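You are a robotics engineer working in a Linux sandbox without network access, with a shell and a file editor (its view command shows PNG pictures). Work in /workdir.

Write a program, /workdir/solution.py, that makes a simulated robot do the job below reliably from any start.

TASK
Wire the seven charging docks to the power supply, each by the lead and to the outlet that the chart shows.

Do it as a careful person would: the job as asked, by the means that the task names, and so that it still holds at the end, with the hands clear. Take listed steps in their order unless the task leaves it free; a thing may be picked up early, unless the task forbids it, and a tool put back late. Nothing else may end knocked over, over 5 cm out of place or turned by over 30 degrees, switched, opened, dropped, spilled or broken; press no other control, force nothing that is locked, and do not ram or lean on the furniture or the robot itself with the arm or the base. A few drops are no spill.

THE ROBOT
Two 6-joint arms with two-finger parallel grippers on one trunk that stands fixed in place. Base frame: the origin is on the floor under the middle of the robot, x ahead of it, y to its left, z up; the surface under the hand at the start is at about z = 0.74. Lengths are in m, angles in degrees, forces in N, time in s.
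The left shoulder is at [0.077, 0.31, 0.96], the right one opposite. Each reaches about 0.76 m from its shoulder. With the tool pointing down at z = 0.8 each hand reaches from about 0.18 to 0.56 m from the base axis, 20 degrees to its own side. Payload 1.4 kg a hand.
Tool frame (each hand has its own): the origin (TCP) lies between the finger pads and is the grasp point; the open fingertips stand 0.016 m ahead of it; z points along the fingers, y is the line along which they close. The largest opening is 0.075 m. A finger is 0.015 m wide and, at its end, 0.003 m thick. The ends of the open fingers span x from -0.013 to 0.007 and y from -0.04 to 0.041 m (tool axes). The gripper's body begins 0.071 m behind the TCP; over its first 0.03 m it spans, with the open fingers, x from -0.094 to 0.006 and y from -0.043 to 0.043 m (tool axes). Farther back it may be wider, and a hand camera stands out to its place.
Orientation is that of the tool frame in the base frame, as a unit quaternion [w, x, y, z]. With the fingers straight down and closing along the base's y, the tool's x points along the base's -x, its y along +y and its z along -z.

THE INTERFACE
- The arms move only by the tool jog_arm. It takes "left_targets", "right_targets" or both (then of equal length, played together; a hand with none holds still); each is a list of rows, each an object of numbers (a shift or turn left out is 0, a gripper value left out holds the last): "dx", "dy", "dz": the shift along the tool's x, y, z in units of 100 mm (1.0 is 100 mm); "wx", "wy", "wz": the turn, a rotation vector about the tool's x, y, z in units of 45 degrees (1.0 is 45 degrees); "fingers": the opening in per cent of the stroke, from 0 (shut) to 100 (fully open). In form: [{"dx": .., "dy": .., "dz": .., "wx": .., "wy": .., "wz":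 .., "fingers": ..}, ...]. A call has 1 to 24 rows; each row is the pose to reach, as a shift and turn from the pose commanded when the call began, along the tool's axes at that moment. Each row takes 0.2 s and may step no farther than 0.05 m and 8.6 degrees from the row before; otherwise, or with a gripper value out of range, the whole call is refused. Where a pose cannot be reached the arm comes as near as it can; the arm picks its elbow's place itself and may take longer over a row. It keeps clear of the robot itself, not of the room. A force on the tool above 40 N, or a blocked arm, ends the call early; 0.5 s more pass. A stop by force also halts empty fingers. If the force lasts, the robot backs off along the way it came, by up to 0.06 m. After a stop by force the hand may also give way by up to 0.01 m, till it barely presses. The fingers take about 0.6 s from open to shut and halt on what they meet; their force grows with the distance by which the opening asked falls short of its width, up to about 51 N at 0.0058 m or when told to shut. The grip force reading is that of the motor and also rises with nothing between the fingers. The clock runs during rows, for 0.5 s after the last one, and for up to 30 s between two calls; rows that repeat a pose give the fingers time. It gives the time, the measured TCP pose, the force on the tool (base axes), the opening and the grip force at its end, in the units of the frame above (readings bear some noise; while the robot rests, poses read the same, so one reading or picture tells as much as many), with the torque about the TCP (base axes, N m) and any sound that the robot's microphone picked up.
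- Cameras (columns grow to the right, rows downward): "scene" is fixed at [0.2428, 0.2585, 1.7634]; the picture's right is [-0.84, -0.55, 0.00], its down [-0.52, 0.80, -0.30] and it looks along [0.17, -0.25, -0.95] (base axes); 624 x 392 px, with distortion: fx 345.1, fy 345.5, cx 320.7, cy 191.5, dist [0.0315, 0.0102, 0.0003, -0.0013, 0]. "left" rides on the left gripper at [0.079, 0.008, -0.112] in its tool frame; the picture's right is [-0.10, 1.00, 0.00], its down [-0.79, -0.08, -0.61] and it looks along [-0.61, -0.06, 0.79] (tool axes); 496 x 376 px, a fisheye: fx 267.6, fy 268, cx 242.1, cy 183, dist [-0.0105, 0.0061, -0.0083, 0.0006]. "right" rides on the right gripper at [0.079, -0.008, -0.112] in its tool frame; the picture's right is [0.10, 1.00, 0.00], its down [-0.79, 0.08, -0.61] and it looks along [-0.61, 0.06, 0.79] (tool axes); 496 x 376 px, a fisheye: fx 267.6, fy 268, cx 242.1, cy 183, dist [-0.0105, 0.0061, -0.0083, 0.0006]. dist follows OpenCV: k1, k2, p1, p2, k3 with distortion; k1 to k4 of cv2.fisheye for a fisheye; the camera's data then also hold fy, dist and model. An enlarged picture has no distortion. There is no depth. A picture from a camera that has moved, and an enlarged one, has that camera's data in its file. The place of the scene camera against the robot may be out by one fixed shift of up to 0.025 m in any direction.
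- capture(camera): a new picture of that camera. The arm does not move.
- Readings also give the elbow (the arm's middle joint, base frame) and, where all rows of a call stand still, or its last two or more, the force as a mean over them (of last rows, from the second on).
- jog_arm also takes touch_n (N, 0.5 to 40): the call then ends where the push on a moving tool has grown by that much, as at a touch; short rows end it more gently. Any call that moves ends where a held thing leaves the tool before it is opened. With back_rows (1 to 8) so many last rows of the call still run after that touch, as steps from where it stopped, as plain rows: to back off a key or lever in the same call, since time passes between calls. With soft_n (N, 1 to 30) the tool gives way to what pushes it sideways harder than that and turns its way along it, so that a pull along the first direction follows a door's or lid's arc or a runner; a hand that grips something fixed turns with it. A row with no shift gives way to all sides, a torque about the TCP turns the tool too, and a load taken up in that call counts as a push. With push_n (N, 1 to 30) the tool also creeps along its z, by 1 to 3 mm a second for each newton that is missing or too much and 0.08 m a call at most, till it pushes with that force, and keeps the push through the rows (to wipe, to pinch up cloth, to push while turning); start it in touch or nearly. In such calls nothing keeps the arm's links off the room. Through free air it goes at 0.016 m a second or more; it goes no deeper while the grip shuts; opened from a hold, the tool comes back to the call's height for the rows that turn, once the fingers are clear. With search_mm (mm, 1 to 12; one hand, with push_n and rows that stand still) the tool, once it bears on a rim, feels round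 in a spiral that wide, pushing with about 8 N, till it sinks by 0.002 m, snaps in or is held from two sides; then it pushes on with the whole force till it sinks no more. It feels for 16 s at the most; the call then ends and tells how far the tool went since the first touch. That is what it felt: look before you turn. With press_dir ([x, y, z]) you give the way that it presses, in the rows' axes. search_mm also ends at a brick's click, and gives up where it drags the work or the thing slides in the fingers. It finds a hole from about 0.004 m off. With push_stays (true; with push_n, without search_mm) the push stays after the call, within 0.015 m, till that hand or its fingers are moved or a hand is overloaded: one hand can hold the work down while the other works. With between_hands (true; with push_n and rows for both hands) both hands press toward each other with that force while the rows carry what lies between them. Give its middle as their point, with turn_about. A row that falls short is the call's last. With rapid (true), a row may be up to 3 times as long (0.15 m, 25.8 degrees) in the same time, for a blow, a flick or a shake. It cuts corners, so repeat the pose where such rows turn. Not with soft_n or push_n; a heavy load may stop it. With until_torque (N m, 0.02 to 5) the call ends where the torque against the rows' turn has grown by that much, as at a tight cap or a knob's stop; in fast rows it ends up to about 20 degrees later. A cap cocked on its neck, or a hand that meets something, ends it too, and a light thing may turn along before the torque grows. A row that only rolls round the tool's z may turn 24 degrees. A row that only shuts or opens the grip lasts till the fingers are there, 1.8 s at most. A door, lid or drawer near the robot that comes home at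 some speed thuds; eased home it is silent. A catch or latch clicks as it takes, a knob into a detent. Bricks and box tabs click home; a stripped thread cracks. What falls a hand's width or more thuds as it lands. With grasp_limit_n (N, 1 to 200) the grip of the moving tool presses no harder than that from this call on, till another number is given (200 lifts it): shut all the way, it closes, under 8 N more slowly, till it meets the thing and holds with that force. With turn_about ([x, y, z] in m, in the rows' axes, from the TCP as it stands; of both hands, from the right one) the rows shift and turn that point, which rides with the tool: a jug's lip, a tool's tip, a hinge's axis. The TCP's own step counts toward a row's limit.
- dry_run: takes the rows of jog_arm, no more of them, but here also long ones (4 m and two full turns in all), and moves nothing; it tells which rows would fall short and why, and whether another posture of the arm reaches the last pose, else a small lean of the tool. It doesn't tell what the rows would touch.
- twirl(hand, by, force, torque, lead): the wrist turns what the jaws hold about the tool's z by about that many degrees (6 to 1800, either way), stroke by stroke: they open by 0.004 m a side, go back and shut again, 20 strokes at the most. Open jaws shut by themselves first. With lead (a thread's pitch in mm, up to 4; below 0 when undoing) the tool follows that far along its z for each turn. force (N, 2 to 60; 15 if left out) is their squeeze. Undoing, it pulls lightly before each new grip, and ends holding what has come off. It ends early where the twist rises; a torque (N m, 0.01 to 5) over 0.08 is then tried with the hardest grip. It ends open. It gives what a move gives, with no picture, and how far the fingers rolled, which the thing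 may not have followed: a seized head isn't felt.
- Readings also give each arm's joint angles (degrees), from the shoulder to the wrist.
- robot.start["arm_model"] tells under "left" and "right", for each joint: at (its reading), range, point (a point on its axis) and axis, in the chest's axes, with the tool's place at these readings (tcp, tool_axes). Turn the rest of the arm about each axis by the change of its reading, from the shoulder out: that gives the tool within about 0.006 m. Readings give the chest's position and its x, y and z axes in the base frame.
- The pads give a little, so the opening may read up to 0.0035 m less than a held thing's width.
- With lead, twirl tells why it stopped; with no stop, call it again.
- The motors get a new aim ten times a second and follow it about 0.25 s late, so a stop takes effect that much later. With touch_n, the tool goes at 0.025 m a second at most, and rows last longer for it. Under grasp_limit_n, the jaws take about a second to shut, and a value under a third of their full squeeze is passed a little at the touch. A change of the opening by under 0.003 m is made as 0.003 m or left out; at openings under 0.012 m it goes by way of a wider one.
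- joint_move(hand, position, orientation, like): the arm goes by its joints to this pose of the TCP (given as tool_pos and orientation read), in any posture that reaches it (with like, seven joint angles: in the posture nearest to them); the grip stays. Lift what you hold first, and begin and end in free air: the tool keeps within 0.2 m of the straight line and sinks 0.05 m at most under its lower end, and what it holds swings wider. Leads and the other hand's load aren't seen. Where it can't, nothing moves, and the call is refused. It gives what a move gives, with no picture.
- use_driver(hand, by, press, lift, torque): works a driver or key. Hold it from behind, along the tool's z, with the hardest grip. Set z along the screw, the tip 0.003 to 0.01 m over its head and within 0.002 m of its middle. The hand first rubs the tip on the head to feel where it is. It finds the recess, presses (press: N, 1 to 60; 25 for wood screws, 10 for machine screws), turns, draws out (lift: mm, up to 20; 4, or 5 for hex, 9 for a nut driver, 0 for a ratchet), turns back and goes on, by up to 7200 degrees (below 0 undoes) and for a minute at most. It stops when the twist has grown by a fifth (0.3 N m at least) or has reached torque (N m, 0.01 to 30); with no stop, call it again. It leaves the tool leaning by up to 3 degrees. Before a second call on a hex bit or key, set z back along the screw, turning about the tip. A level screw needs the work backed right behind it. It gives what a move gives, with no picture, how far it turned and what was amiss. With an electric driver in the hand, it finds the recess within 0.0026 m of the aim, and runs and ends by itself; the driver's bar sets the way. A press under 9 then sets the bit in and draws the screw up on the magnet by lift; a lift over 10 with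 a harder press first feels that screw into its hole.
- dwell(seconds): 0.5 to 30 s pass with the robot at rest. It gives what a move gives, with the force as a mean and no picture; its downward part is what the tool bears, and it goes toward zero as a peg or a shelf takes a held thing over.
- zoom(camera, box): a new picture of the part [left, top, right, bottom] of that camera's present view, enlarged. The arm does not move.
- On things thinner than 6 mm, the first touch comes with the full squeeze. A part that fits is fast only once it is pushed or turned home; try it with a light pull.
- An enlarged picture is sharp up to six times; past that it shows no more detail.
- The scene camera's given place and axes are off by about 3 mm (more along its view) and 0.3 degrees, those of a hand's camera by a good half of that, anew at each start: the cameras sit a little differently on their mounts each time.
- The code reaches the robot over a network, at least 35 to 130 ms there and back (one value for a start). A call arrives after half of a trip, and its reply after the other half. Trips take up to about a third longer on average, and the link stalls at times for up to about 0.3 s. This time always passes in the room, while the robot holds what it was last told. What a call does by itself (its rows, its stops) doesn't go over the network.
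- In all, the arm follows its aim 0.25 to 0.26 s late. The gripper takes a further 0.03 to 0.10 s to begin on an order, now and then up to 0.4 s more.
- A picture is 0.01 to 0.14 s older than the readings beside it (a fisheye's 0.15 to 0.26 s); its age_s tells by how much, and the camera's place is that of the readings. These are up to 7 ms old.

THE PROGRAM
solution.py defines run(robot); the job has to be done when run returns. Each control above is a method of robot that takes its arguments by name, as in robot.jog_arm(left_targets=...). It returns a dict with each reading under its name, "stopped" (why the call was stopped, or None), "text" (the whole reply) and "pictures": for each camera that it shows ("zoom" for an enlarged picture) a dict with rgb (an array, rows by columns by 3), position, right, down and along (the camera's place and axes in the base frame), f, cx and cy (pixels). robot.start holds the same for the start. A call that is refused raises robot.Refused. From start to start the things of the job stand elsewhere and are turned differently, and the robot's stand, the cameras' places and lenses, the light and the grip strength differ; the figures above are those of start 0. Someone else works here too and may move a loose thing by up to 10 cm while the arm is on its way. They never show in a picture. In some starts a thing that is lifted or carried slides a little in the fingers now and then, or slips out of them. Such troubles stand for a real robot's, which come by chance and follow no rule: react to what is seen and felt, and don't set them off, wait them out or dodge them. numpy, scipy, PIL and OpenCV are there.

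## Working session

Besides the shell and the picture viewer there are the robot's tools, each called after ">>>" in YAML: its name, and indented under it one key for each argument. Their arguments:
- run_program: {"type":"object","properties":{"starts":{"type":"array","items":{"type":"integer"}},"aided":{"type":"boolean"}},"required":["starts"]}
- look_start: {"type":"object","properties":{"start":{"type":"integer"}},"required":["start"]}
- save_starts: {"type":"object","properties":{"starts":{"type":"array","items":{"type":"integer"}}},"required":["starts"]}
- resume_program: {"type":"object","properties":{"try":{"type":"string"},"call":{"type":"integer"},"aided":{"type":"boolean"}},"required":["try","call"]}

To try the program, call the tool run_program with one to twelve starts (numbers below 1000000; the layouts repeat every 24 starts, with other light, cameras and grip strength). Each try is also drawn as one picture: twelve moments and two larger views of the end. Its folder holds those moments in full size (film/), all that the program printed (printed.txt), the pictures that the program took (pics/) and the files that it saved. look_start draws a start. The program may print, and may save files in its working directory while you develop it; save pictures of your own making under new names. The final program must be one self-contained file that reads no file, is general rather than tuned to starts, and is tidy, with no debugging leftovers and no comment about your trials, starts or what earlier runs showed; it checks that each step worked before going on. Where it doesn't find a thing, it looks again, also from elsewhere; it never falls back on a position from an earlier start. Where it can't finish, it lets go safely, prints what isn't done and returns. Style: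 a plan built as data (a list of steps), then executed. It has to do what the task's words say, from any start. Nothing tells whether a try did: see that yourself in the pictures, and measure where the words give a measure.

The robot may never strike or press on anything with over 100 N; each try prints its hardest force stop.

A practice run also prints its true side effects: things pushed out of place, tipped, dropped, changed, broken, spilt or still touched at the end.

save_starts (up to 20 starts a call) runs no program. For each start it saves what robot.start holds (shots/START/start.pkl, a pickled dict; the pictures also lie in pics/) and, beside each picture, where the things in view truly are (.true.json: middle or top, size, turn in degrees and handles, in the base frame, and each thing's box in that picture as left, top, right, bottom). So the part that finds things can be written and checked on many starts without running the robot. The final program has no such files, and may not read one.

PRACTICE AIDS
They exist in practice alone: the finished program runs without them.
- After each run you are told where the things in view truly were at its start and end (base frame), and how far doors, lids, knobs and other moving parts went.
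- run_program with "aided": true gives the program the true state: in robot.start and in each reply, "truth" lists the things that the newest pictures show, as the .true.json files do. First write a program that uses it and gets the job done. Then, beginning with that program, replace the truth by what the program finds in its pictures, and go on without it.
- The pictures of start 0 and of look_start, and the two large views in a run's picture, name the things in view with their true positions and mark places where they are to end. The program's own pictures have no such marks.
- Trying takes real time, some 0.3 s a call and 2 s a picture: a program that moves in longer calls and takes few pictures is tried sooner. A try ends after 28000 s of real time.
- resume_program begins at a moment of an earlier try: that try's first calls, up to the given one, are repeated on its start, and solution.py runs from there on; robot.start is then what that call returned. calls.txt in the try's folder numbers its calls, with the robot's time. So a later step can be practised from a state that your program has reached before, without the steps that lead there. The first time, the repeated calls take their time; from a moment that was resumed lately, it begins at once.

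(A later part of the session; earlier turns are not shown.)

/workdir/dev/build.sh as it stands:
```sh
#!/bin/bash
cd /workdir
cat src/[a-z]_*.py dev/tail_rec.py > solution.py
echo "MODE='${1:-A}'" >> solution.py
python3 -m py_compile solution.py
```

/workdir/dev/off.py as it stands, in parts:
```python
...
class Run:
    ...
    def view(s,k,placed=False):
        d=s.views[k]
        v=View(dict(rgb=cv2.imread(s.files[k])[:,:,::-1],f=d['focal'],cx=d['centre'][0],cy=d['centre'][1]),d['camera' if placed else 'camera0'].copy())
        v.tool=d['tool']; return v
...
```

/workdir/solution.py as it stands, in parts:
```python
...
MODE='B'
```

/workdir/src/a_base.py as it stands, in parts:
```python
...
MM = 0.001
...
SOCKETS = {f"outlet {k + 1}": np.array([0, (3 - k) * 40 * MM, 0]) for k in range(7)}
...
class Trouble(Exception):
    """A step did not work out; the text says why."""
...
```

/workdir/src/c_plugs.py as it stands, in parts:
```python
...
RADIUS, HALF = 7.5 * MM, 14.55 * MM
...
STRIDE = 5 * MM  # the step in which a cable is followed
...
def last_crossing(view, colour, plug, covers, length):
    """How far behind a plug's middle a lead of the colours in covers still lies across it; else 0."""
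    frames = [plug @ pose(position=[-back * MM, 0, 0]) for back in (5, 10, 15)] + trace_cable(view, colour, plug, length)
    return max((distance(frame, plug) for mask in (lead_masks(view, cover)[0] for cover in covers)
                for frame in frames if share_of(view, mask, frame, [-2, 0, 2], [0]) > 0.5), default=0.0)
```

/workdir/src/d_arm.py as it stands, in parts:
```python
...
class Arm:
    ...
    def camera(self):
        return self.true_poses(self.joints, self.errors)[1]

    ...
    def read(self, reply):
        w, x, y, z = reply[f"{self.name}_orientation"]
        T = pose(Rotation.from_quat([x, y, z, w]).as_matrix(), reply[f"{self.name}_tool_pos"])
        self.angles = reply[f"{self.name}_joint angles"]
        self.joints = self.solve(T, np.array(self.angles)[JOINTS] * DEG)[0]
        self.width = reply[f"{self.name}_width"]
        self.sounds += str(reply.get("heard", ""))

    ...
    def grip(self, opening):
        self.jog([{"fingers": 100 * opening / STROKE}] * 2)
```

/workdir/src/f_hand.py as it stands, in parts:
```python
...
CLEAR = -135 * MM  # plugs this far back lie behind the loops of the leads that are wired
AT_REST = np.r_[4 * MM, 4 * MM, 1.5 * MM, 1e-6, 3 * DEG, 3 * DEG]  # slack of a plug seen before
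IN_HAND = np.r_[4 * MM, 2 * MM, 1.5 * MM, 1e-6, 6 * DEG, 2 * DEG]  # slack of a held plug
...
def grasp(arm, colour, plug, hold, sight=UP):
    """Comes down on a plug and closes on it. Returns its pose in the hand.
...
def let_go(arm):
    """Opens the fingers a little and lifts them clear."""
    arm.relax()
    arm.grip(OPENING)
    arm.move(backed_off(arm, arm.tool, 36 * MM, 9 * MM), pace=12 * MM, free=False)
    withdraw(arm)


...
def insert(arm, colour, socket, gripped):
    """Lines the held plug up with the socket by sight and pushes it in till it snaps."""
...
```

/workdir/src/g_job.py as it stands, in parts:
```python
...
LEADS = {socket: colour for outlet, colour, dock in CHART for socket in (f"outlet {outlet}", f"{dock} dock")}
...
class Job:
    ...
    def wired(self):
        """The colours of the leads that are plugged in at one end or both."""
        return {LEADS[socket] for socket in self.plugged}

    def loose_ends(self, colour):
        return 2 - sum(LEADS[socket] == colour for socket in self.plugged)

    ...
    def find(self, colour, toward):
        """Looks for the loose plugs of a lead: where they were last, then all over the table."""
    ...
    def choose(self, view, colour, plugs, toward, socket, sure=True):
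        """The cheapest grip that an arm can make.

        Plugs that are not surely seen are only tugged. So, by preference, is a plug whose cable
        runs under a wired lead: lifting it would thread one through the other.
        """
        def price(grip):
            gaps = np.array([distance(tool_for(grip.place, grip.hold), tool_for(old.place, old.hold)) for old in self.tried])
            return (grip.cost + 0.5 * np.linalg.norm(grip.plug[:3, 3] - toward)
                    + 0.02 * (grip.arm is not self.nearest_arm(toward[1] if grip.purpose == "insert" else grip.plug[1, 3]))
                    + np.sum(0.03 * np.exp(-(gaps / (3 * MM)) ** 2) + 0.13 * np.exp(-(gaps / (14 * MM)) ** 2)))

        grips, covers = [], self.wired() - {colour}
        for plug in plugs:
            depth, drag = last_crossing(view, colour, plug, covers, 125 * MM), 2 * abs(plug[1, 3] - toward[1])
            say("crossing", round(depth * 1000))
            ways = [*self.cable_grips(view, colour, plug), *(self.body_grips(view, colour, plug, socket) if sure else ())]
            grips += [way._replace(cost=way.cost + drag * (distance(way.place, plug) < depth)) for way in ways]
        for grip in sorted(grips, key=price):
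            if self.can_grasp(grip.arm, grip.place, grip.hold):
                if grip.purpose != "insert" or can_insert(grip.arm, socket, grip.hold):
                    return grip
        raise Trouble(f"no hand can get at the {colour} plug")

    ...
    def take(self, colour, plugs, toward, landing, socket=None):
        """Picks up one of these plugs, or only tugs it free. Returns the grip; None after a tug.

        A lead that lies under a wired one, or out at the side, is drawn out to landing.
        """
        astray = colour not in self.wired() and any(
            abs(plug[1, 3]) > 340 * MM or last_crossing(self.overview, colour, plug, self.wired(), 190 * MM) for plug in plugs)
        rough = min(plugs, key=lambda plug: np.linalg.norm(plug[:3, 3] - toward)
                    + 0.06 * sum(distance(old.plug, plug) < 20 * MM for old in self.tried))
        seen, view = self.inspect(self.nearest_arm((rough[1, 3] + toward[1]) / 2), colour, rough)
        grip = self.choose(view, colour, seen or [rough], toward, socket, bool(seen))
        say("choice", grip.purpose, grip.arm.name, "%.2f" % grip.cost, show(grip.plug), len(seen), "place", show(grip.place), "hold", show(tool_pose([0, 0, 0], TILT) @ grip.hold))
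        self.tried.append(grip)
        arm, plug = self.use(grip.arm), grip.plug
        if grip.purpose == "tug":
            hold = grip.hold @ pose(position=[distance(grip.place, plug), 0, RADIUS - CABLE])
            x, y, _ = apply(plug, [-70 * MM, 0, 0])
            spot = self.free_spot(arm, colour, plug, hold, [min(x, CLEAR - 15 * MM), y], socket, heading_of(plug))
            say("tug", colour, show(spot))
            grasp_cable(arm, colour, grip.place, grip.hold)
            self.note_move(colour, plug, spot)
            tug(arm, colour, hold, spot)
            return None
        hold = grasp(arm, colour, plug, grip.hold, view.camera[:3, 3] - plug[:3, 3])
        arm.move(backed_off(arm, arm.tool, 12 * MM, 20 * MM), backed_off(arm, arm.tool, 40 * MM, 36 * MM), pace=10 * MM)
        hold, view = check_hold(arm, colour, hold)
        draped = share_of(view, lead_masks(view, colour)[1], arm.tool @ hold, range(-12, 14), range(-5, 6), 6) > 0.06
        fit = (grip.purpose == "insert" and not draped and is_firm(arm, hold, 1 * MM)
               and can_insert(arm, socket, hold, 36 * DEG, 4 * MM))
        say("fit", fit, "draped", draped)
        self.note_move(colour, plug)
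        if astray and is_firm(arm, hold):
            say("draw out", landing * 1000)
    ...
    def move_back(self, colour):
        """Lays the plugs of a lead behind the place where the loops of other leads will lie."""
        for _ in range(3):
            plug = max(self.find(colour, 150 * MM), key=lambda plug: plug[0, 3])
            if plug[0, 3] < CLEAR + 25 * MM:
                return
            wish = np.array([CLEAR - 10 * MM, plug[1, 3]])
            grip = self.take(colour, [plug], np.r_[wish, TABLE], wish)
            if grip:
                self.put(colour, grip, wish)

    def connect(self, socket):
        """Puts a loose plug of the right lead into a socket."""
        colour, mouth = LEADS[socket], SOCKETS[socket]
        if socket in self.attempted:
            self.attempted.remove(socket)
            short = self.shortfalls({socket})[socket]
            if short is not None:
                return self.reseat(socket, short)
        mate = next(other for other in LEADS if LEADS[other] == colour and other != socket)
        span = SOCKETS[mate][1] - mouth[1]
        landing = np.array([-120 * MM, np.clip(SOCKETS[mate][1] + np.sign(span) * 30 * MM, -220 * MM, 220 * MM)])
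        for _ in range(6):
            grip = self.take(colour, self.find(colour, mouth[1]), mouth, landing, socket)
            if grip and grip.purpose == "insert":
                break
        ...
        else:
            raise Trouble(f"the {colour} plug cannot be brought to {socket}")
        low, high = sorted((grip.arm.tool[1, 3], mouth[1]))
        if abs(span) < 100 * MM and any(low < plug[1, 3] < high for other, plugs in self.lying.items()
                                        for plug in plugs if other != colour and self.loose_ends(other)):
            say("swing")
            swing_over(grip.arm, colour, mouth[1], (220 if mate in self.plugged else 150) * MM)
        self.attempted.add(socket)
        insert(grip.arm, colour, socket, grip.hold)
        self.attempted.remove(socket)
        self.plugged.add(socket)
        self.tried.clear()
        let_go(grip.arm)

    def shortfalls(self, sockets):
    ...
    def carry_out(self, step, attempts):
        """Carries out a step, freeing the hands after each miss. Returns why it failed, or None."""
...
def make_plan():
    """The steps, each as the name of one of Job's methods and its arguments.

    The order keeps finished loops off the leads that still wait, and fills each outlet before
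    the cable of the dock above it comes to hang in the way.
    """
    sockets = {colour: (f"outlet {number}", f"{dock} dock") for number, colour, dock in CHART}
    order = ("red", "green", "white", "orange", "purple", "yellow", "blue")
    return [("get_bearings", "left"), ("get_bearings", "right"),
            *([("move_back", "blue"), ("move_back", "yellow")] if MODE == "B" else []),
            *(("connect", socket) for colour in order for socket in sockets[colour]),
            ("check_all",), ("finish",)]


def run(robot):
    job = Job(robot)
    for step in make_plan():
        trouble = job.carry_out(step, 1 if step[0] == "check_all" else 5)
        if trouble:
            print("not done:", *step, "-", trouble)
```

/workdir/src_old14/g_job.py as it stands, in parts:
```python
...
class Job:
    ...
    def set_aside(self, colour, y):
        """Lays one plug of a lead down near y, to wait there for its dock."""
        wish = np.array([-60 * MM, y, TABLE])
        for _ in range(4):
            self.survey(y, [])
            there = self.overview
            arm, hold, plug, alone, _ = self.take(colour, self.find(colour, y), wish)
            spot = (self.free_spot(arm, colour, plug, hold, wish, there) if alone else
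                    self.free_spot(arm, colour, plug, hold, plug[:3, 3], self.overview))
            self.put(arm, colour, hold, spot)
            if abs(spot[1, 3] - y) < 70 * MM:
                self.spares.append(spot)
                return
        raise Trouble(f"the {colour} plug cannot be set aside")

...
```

View /workdir/v/lay.png

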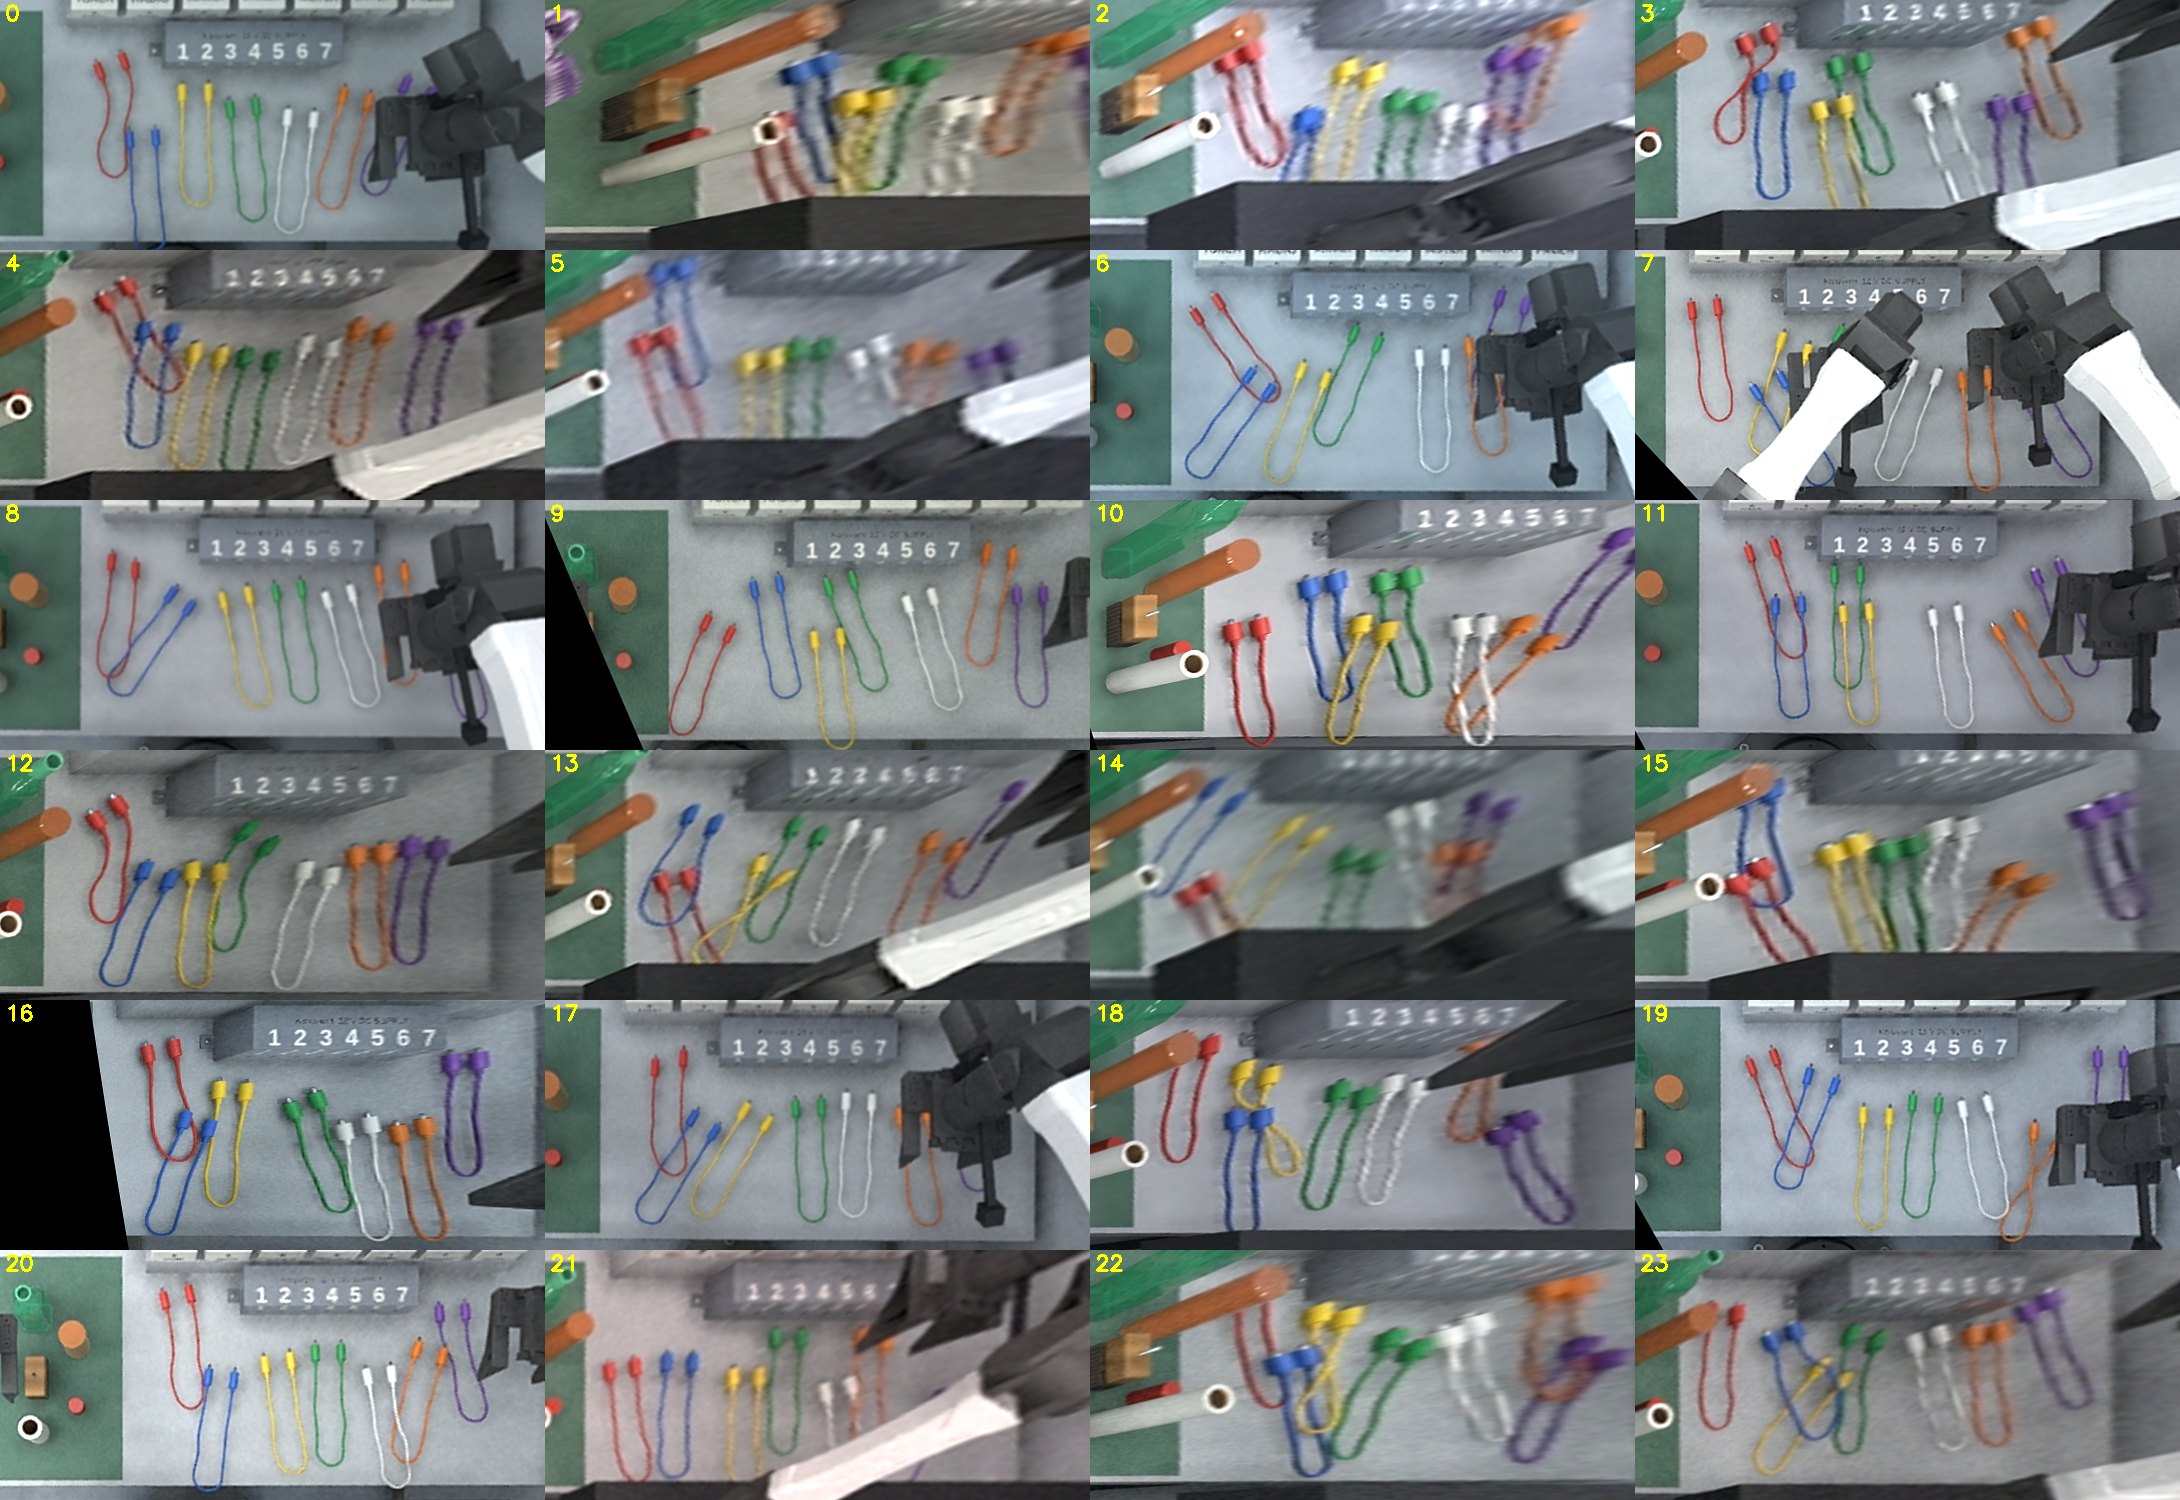

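```bash
cd /workdir; cp -r src src_old20; python3 - <<'P'
import re
p='src/g_job.py'; s=open(p).read()
def rep(a,b):
    global s
    assert s.count(a)==1,(s.count(a),a)
    s=s.replace(a,b)
rep('''            depth, drag = last_crossing(view, colour, plug, covers, 125 * MM), 2 * abs(plug[1, 3] - toward[1])
''','''            depth = last_crossing(view, colour, plug, covers, 125 * MM)
            drag = 2 * abs(plug[1, 3] - toward[1]) + 0.35 * (self.loose_ends(colour) == 2 and depth > HALF + STRIDE)
''')
rep('''        astray = colour not in self.wired() and any(
            abs(plug[1, 3]) > 340 * MM or last_crossing(self.overview, colour, plug, self.wired(), 190 * MM) for plug in plugs)
        rough''','''        overview = self.overview
        rough''')
rep('''        hold = grasp(arm, colour, plug, grip.hold, view.camera[:3, 3] - plug[:3, 3])
''','''        astray = self.loose_ends(colour) == 2 and (
            max(abs(other[1, 3]) for other in plugs) > ASIDE
            or last_crossing(self.overview, colour, plug, self.wired(), 190 * MM) > HALF + STRIDE)
        hold = grasp(arm, colour, plug, grip.hold, view.camera[:3, 3] - plug[:3, 3])
''')
rep('''        overview = self.overview
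        rough''','''        rough''')
rep('''        for _ in range(3):
            plug = max(self.find(colour, 150 * MM), key=lambda plug: plug[0, 3])
            if plug[0, 3] < CLEAR + 25 * MM:
                return
            wish = np.array([CLEAR - 10 * MM, plug[1, 3]])
            grip''','''        for _ in range(4):
            known = [plug[1, 3] for plug in self.lying[colour]] or [0.0]
            plugs = [plug for plug in self.find(colour, known[-1])
                     if (plug[0, 3] > CLEAR + 25 * MM and abs(plug[1, 3]) < ASIDE)
                     or last_crossing(self.overview, colour, plug, self.wired(), 125 * MM) > HALF + STRIDE]
            if not plugs:
                return
            plug = max(plugs, key=lambda plug: plug[0, 3])
            wish = np.array([CLEAR - 10 * MM, np.clip(plug[1, 3], -300 * MM, 300 * MM)])
            grip''')
rep('''        colour, mouth = LEADS[socket], SOCKETS[socket]
        if socket in self.attempted:
''','''        colour, mouth = LEADS[socket], SOCKETS[socket]
        if socket in self.plugged:
            return
        if socket in self.attempted:
''')
rep('''        insert(grip.arm, colour, socket, grip.hold)
        self.attempted.remove(socket)
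''','''        insert(grip.arm, colour, socket, grip.hold)
        if "snap" not in grip.arm.sounds:
            let_go(grip.arm)
            raise Trouble(f"the {colour} plug did not snap into {socket}")
        self.attempted.remove(socket)
''')
rep('''    return [("get_bearings", "left"), ("get_bearings", "right"),
            *([("move_back", "blue"), ("move_back", "yellow")] if MODE == "B" else []),
            *(("connect", socket) for colour in order for socket in sockets[colour]),
            ("check_all",), ("finish",)]
''','''    near = dict.fromkeys(order[:3], ("blue", "yellow")) | {"orange": ("purple",)}
    plan = [("get_bearings", "left"), ("get_bearings", "right")]
    for colour in order:
        plan += [("move_back", other) for other in near.get(colour, ())]
        plan += [("connect", socket) for socket in sockets[colour]]
    return plan + [("check_all",), ("finish",)]
''')
rep('''job.carry_out(step, 1 if step[0] == "check_all" else 5)''','''job.carry_out(step, {"check_all": 1, "move_back": 2}.get(step[0], 5))''')
open(p,'w').write(s)
p='src/f_hand.py'; s=open(p).read()
rep('''AT_REST =''','''ASIDE = 340 * MM  # plugs this far to the side lie beyond those loops
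AT_REST =''')
open(p,'w').write(s)
P
dev/build.sh B; python3 -c "import sys; print(sys.version)"; python3 dev/ins.py 019 020 | tail -8; grep -c "push" runs/020*/printed.txt
```

```text
3.13.15 (main, Aug  5 2026, 12:25:43) [GCC 15.3.0]
019_start43 43 torch dock left want 12.0 -11.0 0.0 heel -12.39 -3.74 elb 90.0 poke [4.41, 2.18, -0.6] [[6.63, 1.62, 1.79], [8.91, 1.94, 3.45], [11.3, 2.76, 4.89], [7.42, 1.93, 3.15], [-12.6, 4.45, -11.89]]
019_start44 27 radio dock left want 12.2 -12.3 -6.0 heel -8.53 -5.81 elb 72.0 poke [4.68, 3.3, -2.73] [[6.22, 4.13, -2.01], [8.28, 5.27, -1.25], [-4.04, 3.6, -8.47]]
019_start47 25 outlet 1 left want 12.0 -11.0 0.0 heel -15.9 -3.87 elb 107.0 poke [8.13, 0.84, -0.11] [[9.16, 1.16, 3.27], [11.3, 1.86, 4.65], [14.27, 2.68, 6.01], [-0.8, 0.47, 0.13]]
019_start47 66 scanner dock left want 12.0 -11.0 0.0 heel -14.41 -3.36 elb 77.0 poke [5.21, 0.6, -1.01] [[8.83, 0.7, 1.37], [10.59, 1.18, 4.51], [13.59, 2.58, 5.63], [-2.38, 1.27, -3.46]]
019_start47 74 scanner dock left want 15.0 -11.0 0.0 heel -13.03 -3.03 elb 81.0 poke [7.07, 1.01, 1.02] [[9.58, 0.27, 6.62], [-7.88, 4.53, -11.03]]
020_start60 113 scrubber dock right want 11.2 -12.2 -6.0 heel -10.99 -5.01 elb 72.0 poke [5.25, -2.52, -0.13] [[8.12, -2.02, 6.87], [-10.23, -7.96, -15.4]]
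020_start63 82 outlet 6 right want 11.0 -11.0 0.0 heel -3.13 -4.53 elb 104.0 poke [3.32, 0.24, 0.02] [[5.98, 0.38, 0.89], [10.87, 0.79, 1.99], [11.5, 0.24, 1.37], [12.22, 0.12, 1.85], [8.47, 2.7, 1.01], [14.1, -0.03, 3.37]]
020_start67 69 scanner dock right want 11.0 -11.0 0.0 heel -7.32 -6.76 elb 67.0 poke [3.34, -2.05, -3.23] [[4.74, -2.92, -2.72], [6.87, -4.53, -1.43], [4.74, -2.45, -2.16], [5.44, -2.8, -1.55], [-11.05, -5.27, -13.9]]
runs/020_start60/printed.txt:53
runs/020_start63/printed.txt:56
runs/020_start65/printed.txt:47
runs/020_start67/printed.txt:49
runs/020_start68/printed.txt:45
runs/020_start71/printed.txt:54
```

```bash
cd /workdir; python3 - <<'P'
import glob,re
# insertions that ended without a snap
for d in sorted(glob.glob('runs/019*')+glob.glob('runs/020*')):
    L=open(d+'/printed.txt').read().split('=====')
    for seg in L[1:]:
        head=seg.split('\n')[0]
        p=[l for l in seg.split('\n') if ' push ' in l]
        if p and 'snap' not in p[-1]: print(d[5:],head.strip(),'|',re.sub(' +',' ',p[-1])[:140])
P
```

```text
019_start36 reseat ('outlet 6', np.float64(0.002777388653981805)) | [c676 v126] push (0, 0) [ 9. -5.89 3.99] 0.0127 
019_start39 connect ('radio dock',) | [c118 v32] push (0, 0) [-4.32 -1.95 -4.75] 0.0136 
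019_start39 connect ('outlet 4',) | [c265 v58] push (0, 0) [-5.89 -0.5 -3.39] 0.0136 
019_start43 reseat ('scanner dock', np.float64(0.0034400781176857353)) | [c753 v135] push (10, 18, 24, 28, 31, 31) [12.86 -0.48 3.2 ] 0.0135 
019_start47 connect ('outlet 1',) | [c78 v25] push (0, 0) [-0.8 0.47 0.13] 0.0132 
019_start47 connect ('scanner dock',) | [c295 v66] push (0, 0) [-2.38 1.27 -3.46] 0.0132 
019_start47 connect ('scanner dock',) | [c355 v76] push (0, 0) [ -5.27 2.9 -11.93] 0.0134 
019_start47 reseat ('battery dock', np.float64(0.0023736337926981987)) | [c860 v162] push (10, 18, 24, 28, 31, 31) [12.46 -0.33 2.26] 0.0132 
020_start63 connect ('outlet 6',) | [c393 v82] push (10, 18, 24, 28, 31, 31) [14.1 -0.03 3.37] 0.0134 
```

>>> run_program:
  starts: [48,49,50,51,52,53,54,55,56,57,58,91]

```text
start 48: the program ran to its end; ended at 1054 s after 674 calls; force stops 0; side effects: none; picture: runs/021_start48/film.png
truly, at the start (base frame, m): red lead middle [0.388, 0.211, 0.743]; red plug middle [0.491, 0.239, 0.747], turned 111.0 degrees; red plug middle [0.508, 0.196, 0.747], turned 111.0 degrees; blue lead middle [0.257, 0.155, 0.743]; blue plug middle [0.37, 0.186, 0.747], turned 94.0 degrees; blue plug middle [0.373, 0.141, 0.747], turned 94.0 degrees; yellow lead middle [0.337, 0.069, 0.743]; yellow plug middle [0.451, 0.094, 0.747], turned 91.0 degrees; yellow plug middle [0.452, 0.048, 0.747], turned 91.0 degrees; green lead middle [0.311, -0.026, 0.743]; green plug middle [0.423, 0.009, 0.747], turned 96.0 degrees; green plug middle [0.427, -0.036, 0.747], turned 96.0 degrees; white lead middle [0.291, -0.103, 0.743]; white plug middle [0.407, -0.091, 0.747], turned 84.0 degrees; white plug middle [0.403, -0.137, 0.747], turned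 84.0 degrees; orange lead middle [0.329, -0.184, 0.743]
truly, at the end (base frame, m): red lead middle [0.439, 0.185, 0.768]; red plug middle [0.556, 0.16, 0.819], turned 91.0 degrees; red plug middle [0.481, 0.1, 0.764], turned 90.0 degrees; blue lead middle [0.424, -0.036, 0.801]; blue plug middle [0.556, -0.02, 0.819], turned 90.0 degrees; blue plug middle [0.481, 0.02, 0.764], turned 90.0 degrees; yellow lead middle [0.425, -0.085, 0.773]; yellow plug middle [0.556, -0.11, 0.819], turned 90.0 degrees; yellow plug middle [0.481, -0.14, 0.764], turned 90.0 degrees; green lead middle [0.437, 0.174, 0.776]; green plug middle [0.481, 0.06, 0.764], turned 90.0 degrees; green plug middle [0.556, 0.25, 0.819], turned 91.0 degrees; white lead middle [0.436, 0.065, 0.77]; white plug middle [0.481, -0.02, 0.764], turned 90.0 degrees; white plug middle [0.556, 0.07, 0.819], turned 90.0 degrees; orange lead middle [0.424, -0.216, 0.767]
e [0.   0.87 0.18] tip [-11.87  -1.25   0.07] bias [-0.05 -0.02 -0.18 -0.1   0.11 -0.04] elbow 95
[c618 v128] near [-5.67 -0.17  0.17]
[c619 v128] poke [ 4.94  0.92 -2.62]
[c620 v128]   push (4, 4) [7.2  1.63 1.13] 0.0137 
[c621 v128]   push (8, 11, 11) [12.45  4.24  2.34] 0.0137 
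[c622 v128]   stop: stopped in row 5 (left hand): the arm was blocked; the commanded pose is now the measured one
[c622 v128]   push (11, 15, 18, 20, 20) [15.91  0.73  1.35] 0.0137 snap
[c626 v128] ===== connect ('scrubber dock',)
[c628 v129] survey left 205 blue(-117.0 206.5 -19.6 h53.0 p3.1)
[c630 v130] crossing 0
[c630 v130] choice insert right 0.03 (-116.5 206.1 -19.2 h52.8 p-1.4) 1 place (-116.5 206.1 -19.2 h52.8 p-1.4) hold (11.0 0.0 -11.0 h0.0 p0.0)
[c635 v131] hover (-112.6 209.3 -15.8 h52.4 p0.4) 1.00 (-114.3 206.9 -13.8 h52.5 p-1.5) 1.00 (-117.3 202.7 -10.3 h52.9 p-4.8) 0.76 (-113.4 208.1 -14.8 h52.4 p-0.5) 1.00
[c637 v131] down 0.5 [-0.84  0.36  0.49]
[c638 v131] grip 0.0133
[c640 v132] held (10.7 -0.5 -10.8 h-0.1 p2.7) 0.76 heel [-8.2   0.51 -5.7 ] expected [-8.2   0.   -5.36] w 0.0133
[c640 v132] fit True draped False
[c641 v132]   haul (-145.7 164.7 77.7 h52.3 p-1.0) strain 0.1 0.0133
[c642 v132]   haul (-104.9 124.0 77.2 h39.5 p-1.7) strain 0.3 0.0133
[c643 v132]   haul (-62.4 84.1 80.8 h26.4 p-1.7) strain 0.4 0.0133
[c644 v132]   haul (-22.7 41.8 80.3 h13.2 p-2.3) strain 0.4 0.0133
[c645 v132]   haul (18.7 1.2 80.3 h-0.0 p-2.5) strain 0.2 0.0133
[c646 v132]   haul (19.1 1.3 55.6 h0.2 p-2.6) strain 0.4 0.0133
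[c649 v134] held (10.4 -0.5 -10.6 h-0.0 p2.4) 0.69 heel [-7.83  0.53 -5.93] expected [-8.2   0.51 -5.7 ] w 0.0133
[c649 v134] socket True [-0.   -0.18  1.11] tip [-12.33  -0.21  -1.  ] bias [-0.06 -0.46  0.51 -0.79  0.15  0.04] elbow 64
[c655 v134] near [-4.47  1.63  1.01]
[c656 v134] poke [ 5.21  0.09 -0.51]
[c657 v134]   push (4, 4) [ 7.09 -0.94  0.79] 0.0133 
[c658 v134]   push (8, 11, 11) [12.4  -2.5   1.83] 0.0133 
[c659 v134]   push (11, 15, 18, 20, 20) [20.26 -5.17  3.54] 0.0133 snap
[c663 v134] ===== check_all ()
[c673 v138] shortfalls {'battery dock': [-0.1, -0.1], 'mister dock': [0.1, -0.1], 'outlet 1': [0.1, 0.1], 'outlet 2': [-0.1, 0.0], 'outlet 3': [0.0, -0.0], 'outlet 4': [-0.1, 0.2], 'outlet 5': [-0.1, 0.0], 'outlet 6': [-0.2, 0.1], 'outlet 7': [0.1, 0.0], 'pager dock': [-0.1], 'radio dock': [-0.5, -0.4], 'scanner dock': [0.3, 0.0], 'scrubber dock': [0.4, -0.1], 'torch dock': [0.2]} set()
[c673 v138] ===== finish ()
real time 1314 in calls 1056

start 49: the program ran to its end; ended at 1143 s after 733 calls; force stops 0; side effects: none; picture: runs/021_start49/film.png
truly, at the start (base frame, m): red lead middle [0.261, 0.035, 0.743]; red plug middle [0.346, 0.116, 0.747], turned 122.0 degrees; red plug middle [0.37, 0.077, 0.747], turned 122.0 degrees; blue lead middle [0.355, -0.02, 0.743]; blue plug middle [0.455, 0.042, 0.747], turned 111.0 degrees; blue plug middle [0.471, -0.002, 0.747], turned 110.0 degrees; yellow lead middle [0.289, -0.07, 0.744]; yellow plug middle [0.404, -0.045, 0.748], turned 93.0 degrees; yellow plug middle [0.405, -0.091, 0.747], turned 91.0 degrees; green lead middle [0.347, -0.131, 0.743]; green plug middle [0.464, -0.129, 0.747], turned 80.0 degrees; green plug middle [0.456, -0.174, 0.747], turned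 80.0 degrees; white lead middle [0.276, -0.239, 0.743]; white plug middle [0.391, -0.215, 0.747], turned 90.0 degrees; white plug middle [0.391, -0.261, 0.747], turned 90.0 degrees; orange lead middle [0.403, -0.358, 0.743]
truly, at the end (base frame, m): red lead middle [0.419, 0.013, 0.771]; red plug middle [0.556, 0.01, 0.819], turned 90.0 degrees; red plug middle [0.481, -0.05, 0.764], turned 90.0 degrees; blue lead middle [0.43, -0.19, 0.793]; blue plug middle [0.556, -0.17, 0.819], turned 90.0 degrees; blue plug middle [0.481, -0.13, 0.764], turned 89.0 degrees; yellow lead middle [0.426, -0.234, 0.769]; yellow plug middle [0.556, -0.26, 0.819], turned 90.0 degrees; yellow plug middle [0.481, -0.29, 0.764], turned 90.0 degrees; green lead middle [0.435, 0.025, 0.777]; green plug middle [0.481, -0.09, 0.764], turned 90.0 degrees; green plug middle [0.556, 0.1, 0.819], turned 90.0 degrees; white lead middle [0.432, -0.086, 0.776]; white plug middle [0.481, -0.17, 0.764], turned 89.0 degrees; white plug middle [0.556, -0.08, 0.819], turned 91.0 degrees; orange lead middle [0.424, -0.365, 0.767]
41 -1.67  2.91] 0.0132 
[c669 v129]   stop: stopped in row 5 (right hand): the arm was blocked; the commanded pose is now the measured one
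[c669 v129]   push (11, 15, 18, 20, 20) [14.83 -0.11  1.76] 0.0132 snap
[c673 v129] ===== connect ('scrubber dock',)
[c675 v130] survey right 0
[c677 v131] survey right 0
[c681 v133] survey right -100
[c683 v134] survey right -100 blue(-14.3 46.2 -17.6 h-165.8 p-1.3)
[c685 v135] crossing 0
[c685 v135] TROUBLE no hand can get at the blue plug
[c685 v135] ===== connect ('scrubber dock',)
[c687 v136] survey right 46 blue(-145.1 196.5 -18.4 h42.1 p-3.2)
[c689 v137] crossing 0
[c689 v137] choice insert right 0.08 (-145.2 197.8 -18.2 h42.4 p0.0) 1 place (-145.2 197.8 -18.2 h42.4 p0.0) hold (14.0 0.0 -11.0 h0.0 p0.0)
[c692 v138] hover (-140.9 197.2 -17.0 h42.0 p0.5) 0.92 (-143.2 194.8 -14.8 h42.1 p-1.5) 0.93 (-148.3 188.8 -8.4 h40.8 p-0.0) 0.43 (-141.1 197.0 -16.8 h41.9 p0.4) 0.93
[c696 v138] down 2.7 [2.   3.24 1.86]
[c697 v138] grip 0.0139
[c699 v139] held (8.2 1.1 -12.6 h1.4 p-0.5) 0.7 heel [-5.38 -1.01 -4.3 ] expected [-6.87  0.   -3.59] w 0.0135
[c699 v139] fit True draped False
[c700 v139]   haul (-176.7 162.4 81.8 h41.8 p0.4) strain 0.3 0.0135
[c701 v139]   haul (-129.2 123.1 79.5 h31.2 p-0.1) strain 0.2 0.0135
[c702 v139]   haul (-77.0 80.3 81.3 h20.2 p0.4) strain 0.1 0.0135
[c703 v139]   haul (-28.9 40.8 81.3 h9.6 p0.6) strain 0.3 0.0135
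[c704 v139]   haul (21.5 -2.3 81.5 h-1.7 p0.1) strain 0.4 0.0135
[c705 v139]   haul (21.0 0.1 57.7 h-1.4 p0.3) strain 0.9 0.0135
[c708 v141] held (7.7 1.1 -12.4 h1.1 p-0.9) 0.72 heel [-4.84 -1.04 -4.56] expected [-5.38 -1.01 -4.3 ] w 0.0135
[c708 v141] socket True [-0.   -0.85  0.24] tip [-12.5    0.31  -0.33] bias [-0.01 -0.2   0.14 -0.58 -0.08 -0.15] elbow 97
[c714 v141] near [-4.8  0.2  0.1]
[c715 v141] poke [ 3.95 -0.32 -1.94]
[c716 v141]   push (4, 4) [ 6.1  -0.57  1.35] 0.0135 
[c717 v141]   push (8, 11, 11) [10.35 -1.46  2.8 ] 0.0135 
[c718 v141]   push (11, 15, 18, 20, 20) [17.88 -2.26  4.88] 0.0135 snap
[c721 v141] ===== check_all ()
[c732 v145] shortfalls {'battery dock': [-0.1, -0.1], 'mister dock': [0.0, -0.0], 'outlet 1': [-0.1, 0.2], 'outlet 2': [-0.2, -0.1], 'outlet 3': [0.0, -0.0], 'outlet 4': [0.2, 0.3], 'outlet 5': [-0.2, -0.2], 'outlet 6': [-0.2, 0.1], 'outlet 7': [-0.0, -0.0], 'pager dock': [-0.0], 'radio dock': [0.2, -0.2], 'scanner dock': [0.3, 0.1], 'scrubber dock': [-0.0, 0.2], 'torch dock': [0.0]} set()
[c732 v145] ===== finish ()
real time 1350 in calls 1120

start 50: the program ran to its end; ended at 1063 s after 696 calls; force stops 0; side effects: none; picture: runs/021_start50/film.png
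truly, at the start (base frame, m): red lead middle [0.368, 0.133, 0.743]; red plug middle [0.466, 0.198, 0.747], turned 112.0 degrees; red plug middle [0.483, 0.156, 0.747], turned 112.0 degrees; blue lead middle [0.25, 0.065, 0.743]; blue plug middle [0.365, 0.062, 0.747], turned 80.0 degrees; blue plug middle [0.362, 0.044, 0.747], turned 90.0 degrees; yellow lead middle [0.332, -0.008, 0.743]; yellow plug middle [0.449, -0.008, 0.747], turned 79.0 degrees; yellow plug middle [0.439, -0.053, 0.747], turned 78.0 degrees; green lead middle [0.279, -0.112, 0.743]; green plug middle [0.395, -0.097, 0.747], turned 86.0 degrees; green plug middle [0.392, -0.143, 0.747], turned 86.0 degrees; white lead middle [0.255, -0.208, 0.743]; white plug middle [0.371, -0.186, 0.747], turned 90.0 degrees; white plug middle [0.37, -0.232, 0.747], turned 90.0 degrees; orange lead middle [0.426, -0.331, 0.744]
truly, at the end (base frame, m): red lead middle [0.423, 0.068, 0.768]; red plug middle [0.556, 0.06, 0.819], turned 90.0 degrees; red plug middle [0.479, 0.0, 0.764], turned 90.0 degrees; blue lead middle [0.422, -0.132, 0.803]; blue plug middle [0.556, -0.12, 0.819], turned 90.0 degrees; blue plug middle [0.481, -0.08, 0.764], turned 90.0 degrees; yellow lead middle [0.427, -0.183, 0.769]; yellow plug middle [0.556, -0.21, 0.819], turned 90.0 degrees; yellow plug middle [0.481, -0.24, 0.764], turned 90.0 degrees; green lead middle [0.438, 0.074, 0.777]; green plug middle [0.481, -0.04, 0.764], turned 90.0 degrees; green plug middle [0.556, 0.15, 0.819], turned 90.0 degrees; white lead middle [0.434, -0.036, 0.773]; white plug middle [0.481, -0.12, 0.764], turned 89.0 degrees; white plug middle [0.556, -0.03, 0.819], turned 91.0 degrees; orange lead middle [0.423, -0.305, 0.767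]
[c641 v122] grip 0.0018
[c642 v122]   haul (-154.2 132.8 -12.3 h48.9 p-27.6) strain 0.6 0.0018
[c643 v122]   haul (-159.7 94.7 -17.8 h59.8 p-26.9) strain 0.3 0.0018
[c650 v123] survey right 130 blue(-139.4 133.4 -19.9 h64.7 p4.8)
[c652 v124] crossing 0
[c652 v124] choice insert right 0.00 (-136.8 134.2 -18.3 h62.8 p-1.0) 1 place (-136.8 134.2 -18.3 h62.8 p-1.0) hold (11.0 0.0 -11.0 h0.0 p0.0)
[c655 v125] hover (-137.8 137.3 -16.2 h62.5 p1.0) 1.00 (-139.1 134.4 -14.0 h62.8 p-1.2) 1.00 (-141.8 127.5 -9.3 h64.1 p-4.3) 0.65 (-138.1 136.7 -15.7 h62.5 p0.6) 1.00
[c657 v125] down -0.6 [-0.23 -0.09 -0.6 ]
[c658 v125] grip 0.0133
[c660 v126] held (10.1 -0.5 -10.8 h-0.0 p1.4) 0.67 heel [-7.49  0.5  -5.84] expected [-6.27  0.   -6.  ] w 0.0133
[c660 v126] fit True draped False
[c661 v126]   haul (-160.3 92.8 79.9 h62.6 p0.3) strain 0.2 0.0133
[c662 v126]   haul (-101.1 61.7 78.4 h42.0 p-0.6) strain 0.0 0.0133
[c663 v126]   haul (-38.4 32.5 80.0 h20.9 p-1.0) strain 0.2 0.0133
[c664 v126]   haul (18.1 0.3 79.4 h-0.0 p-1.5) strain 0.1 0.0133
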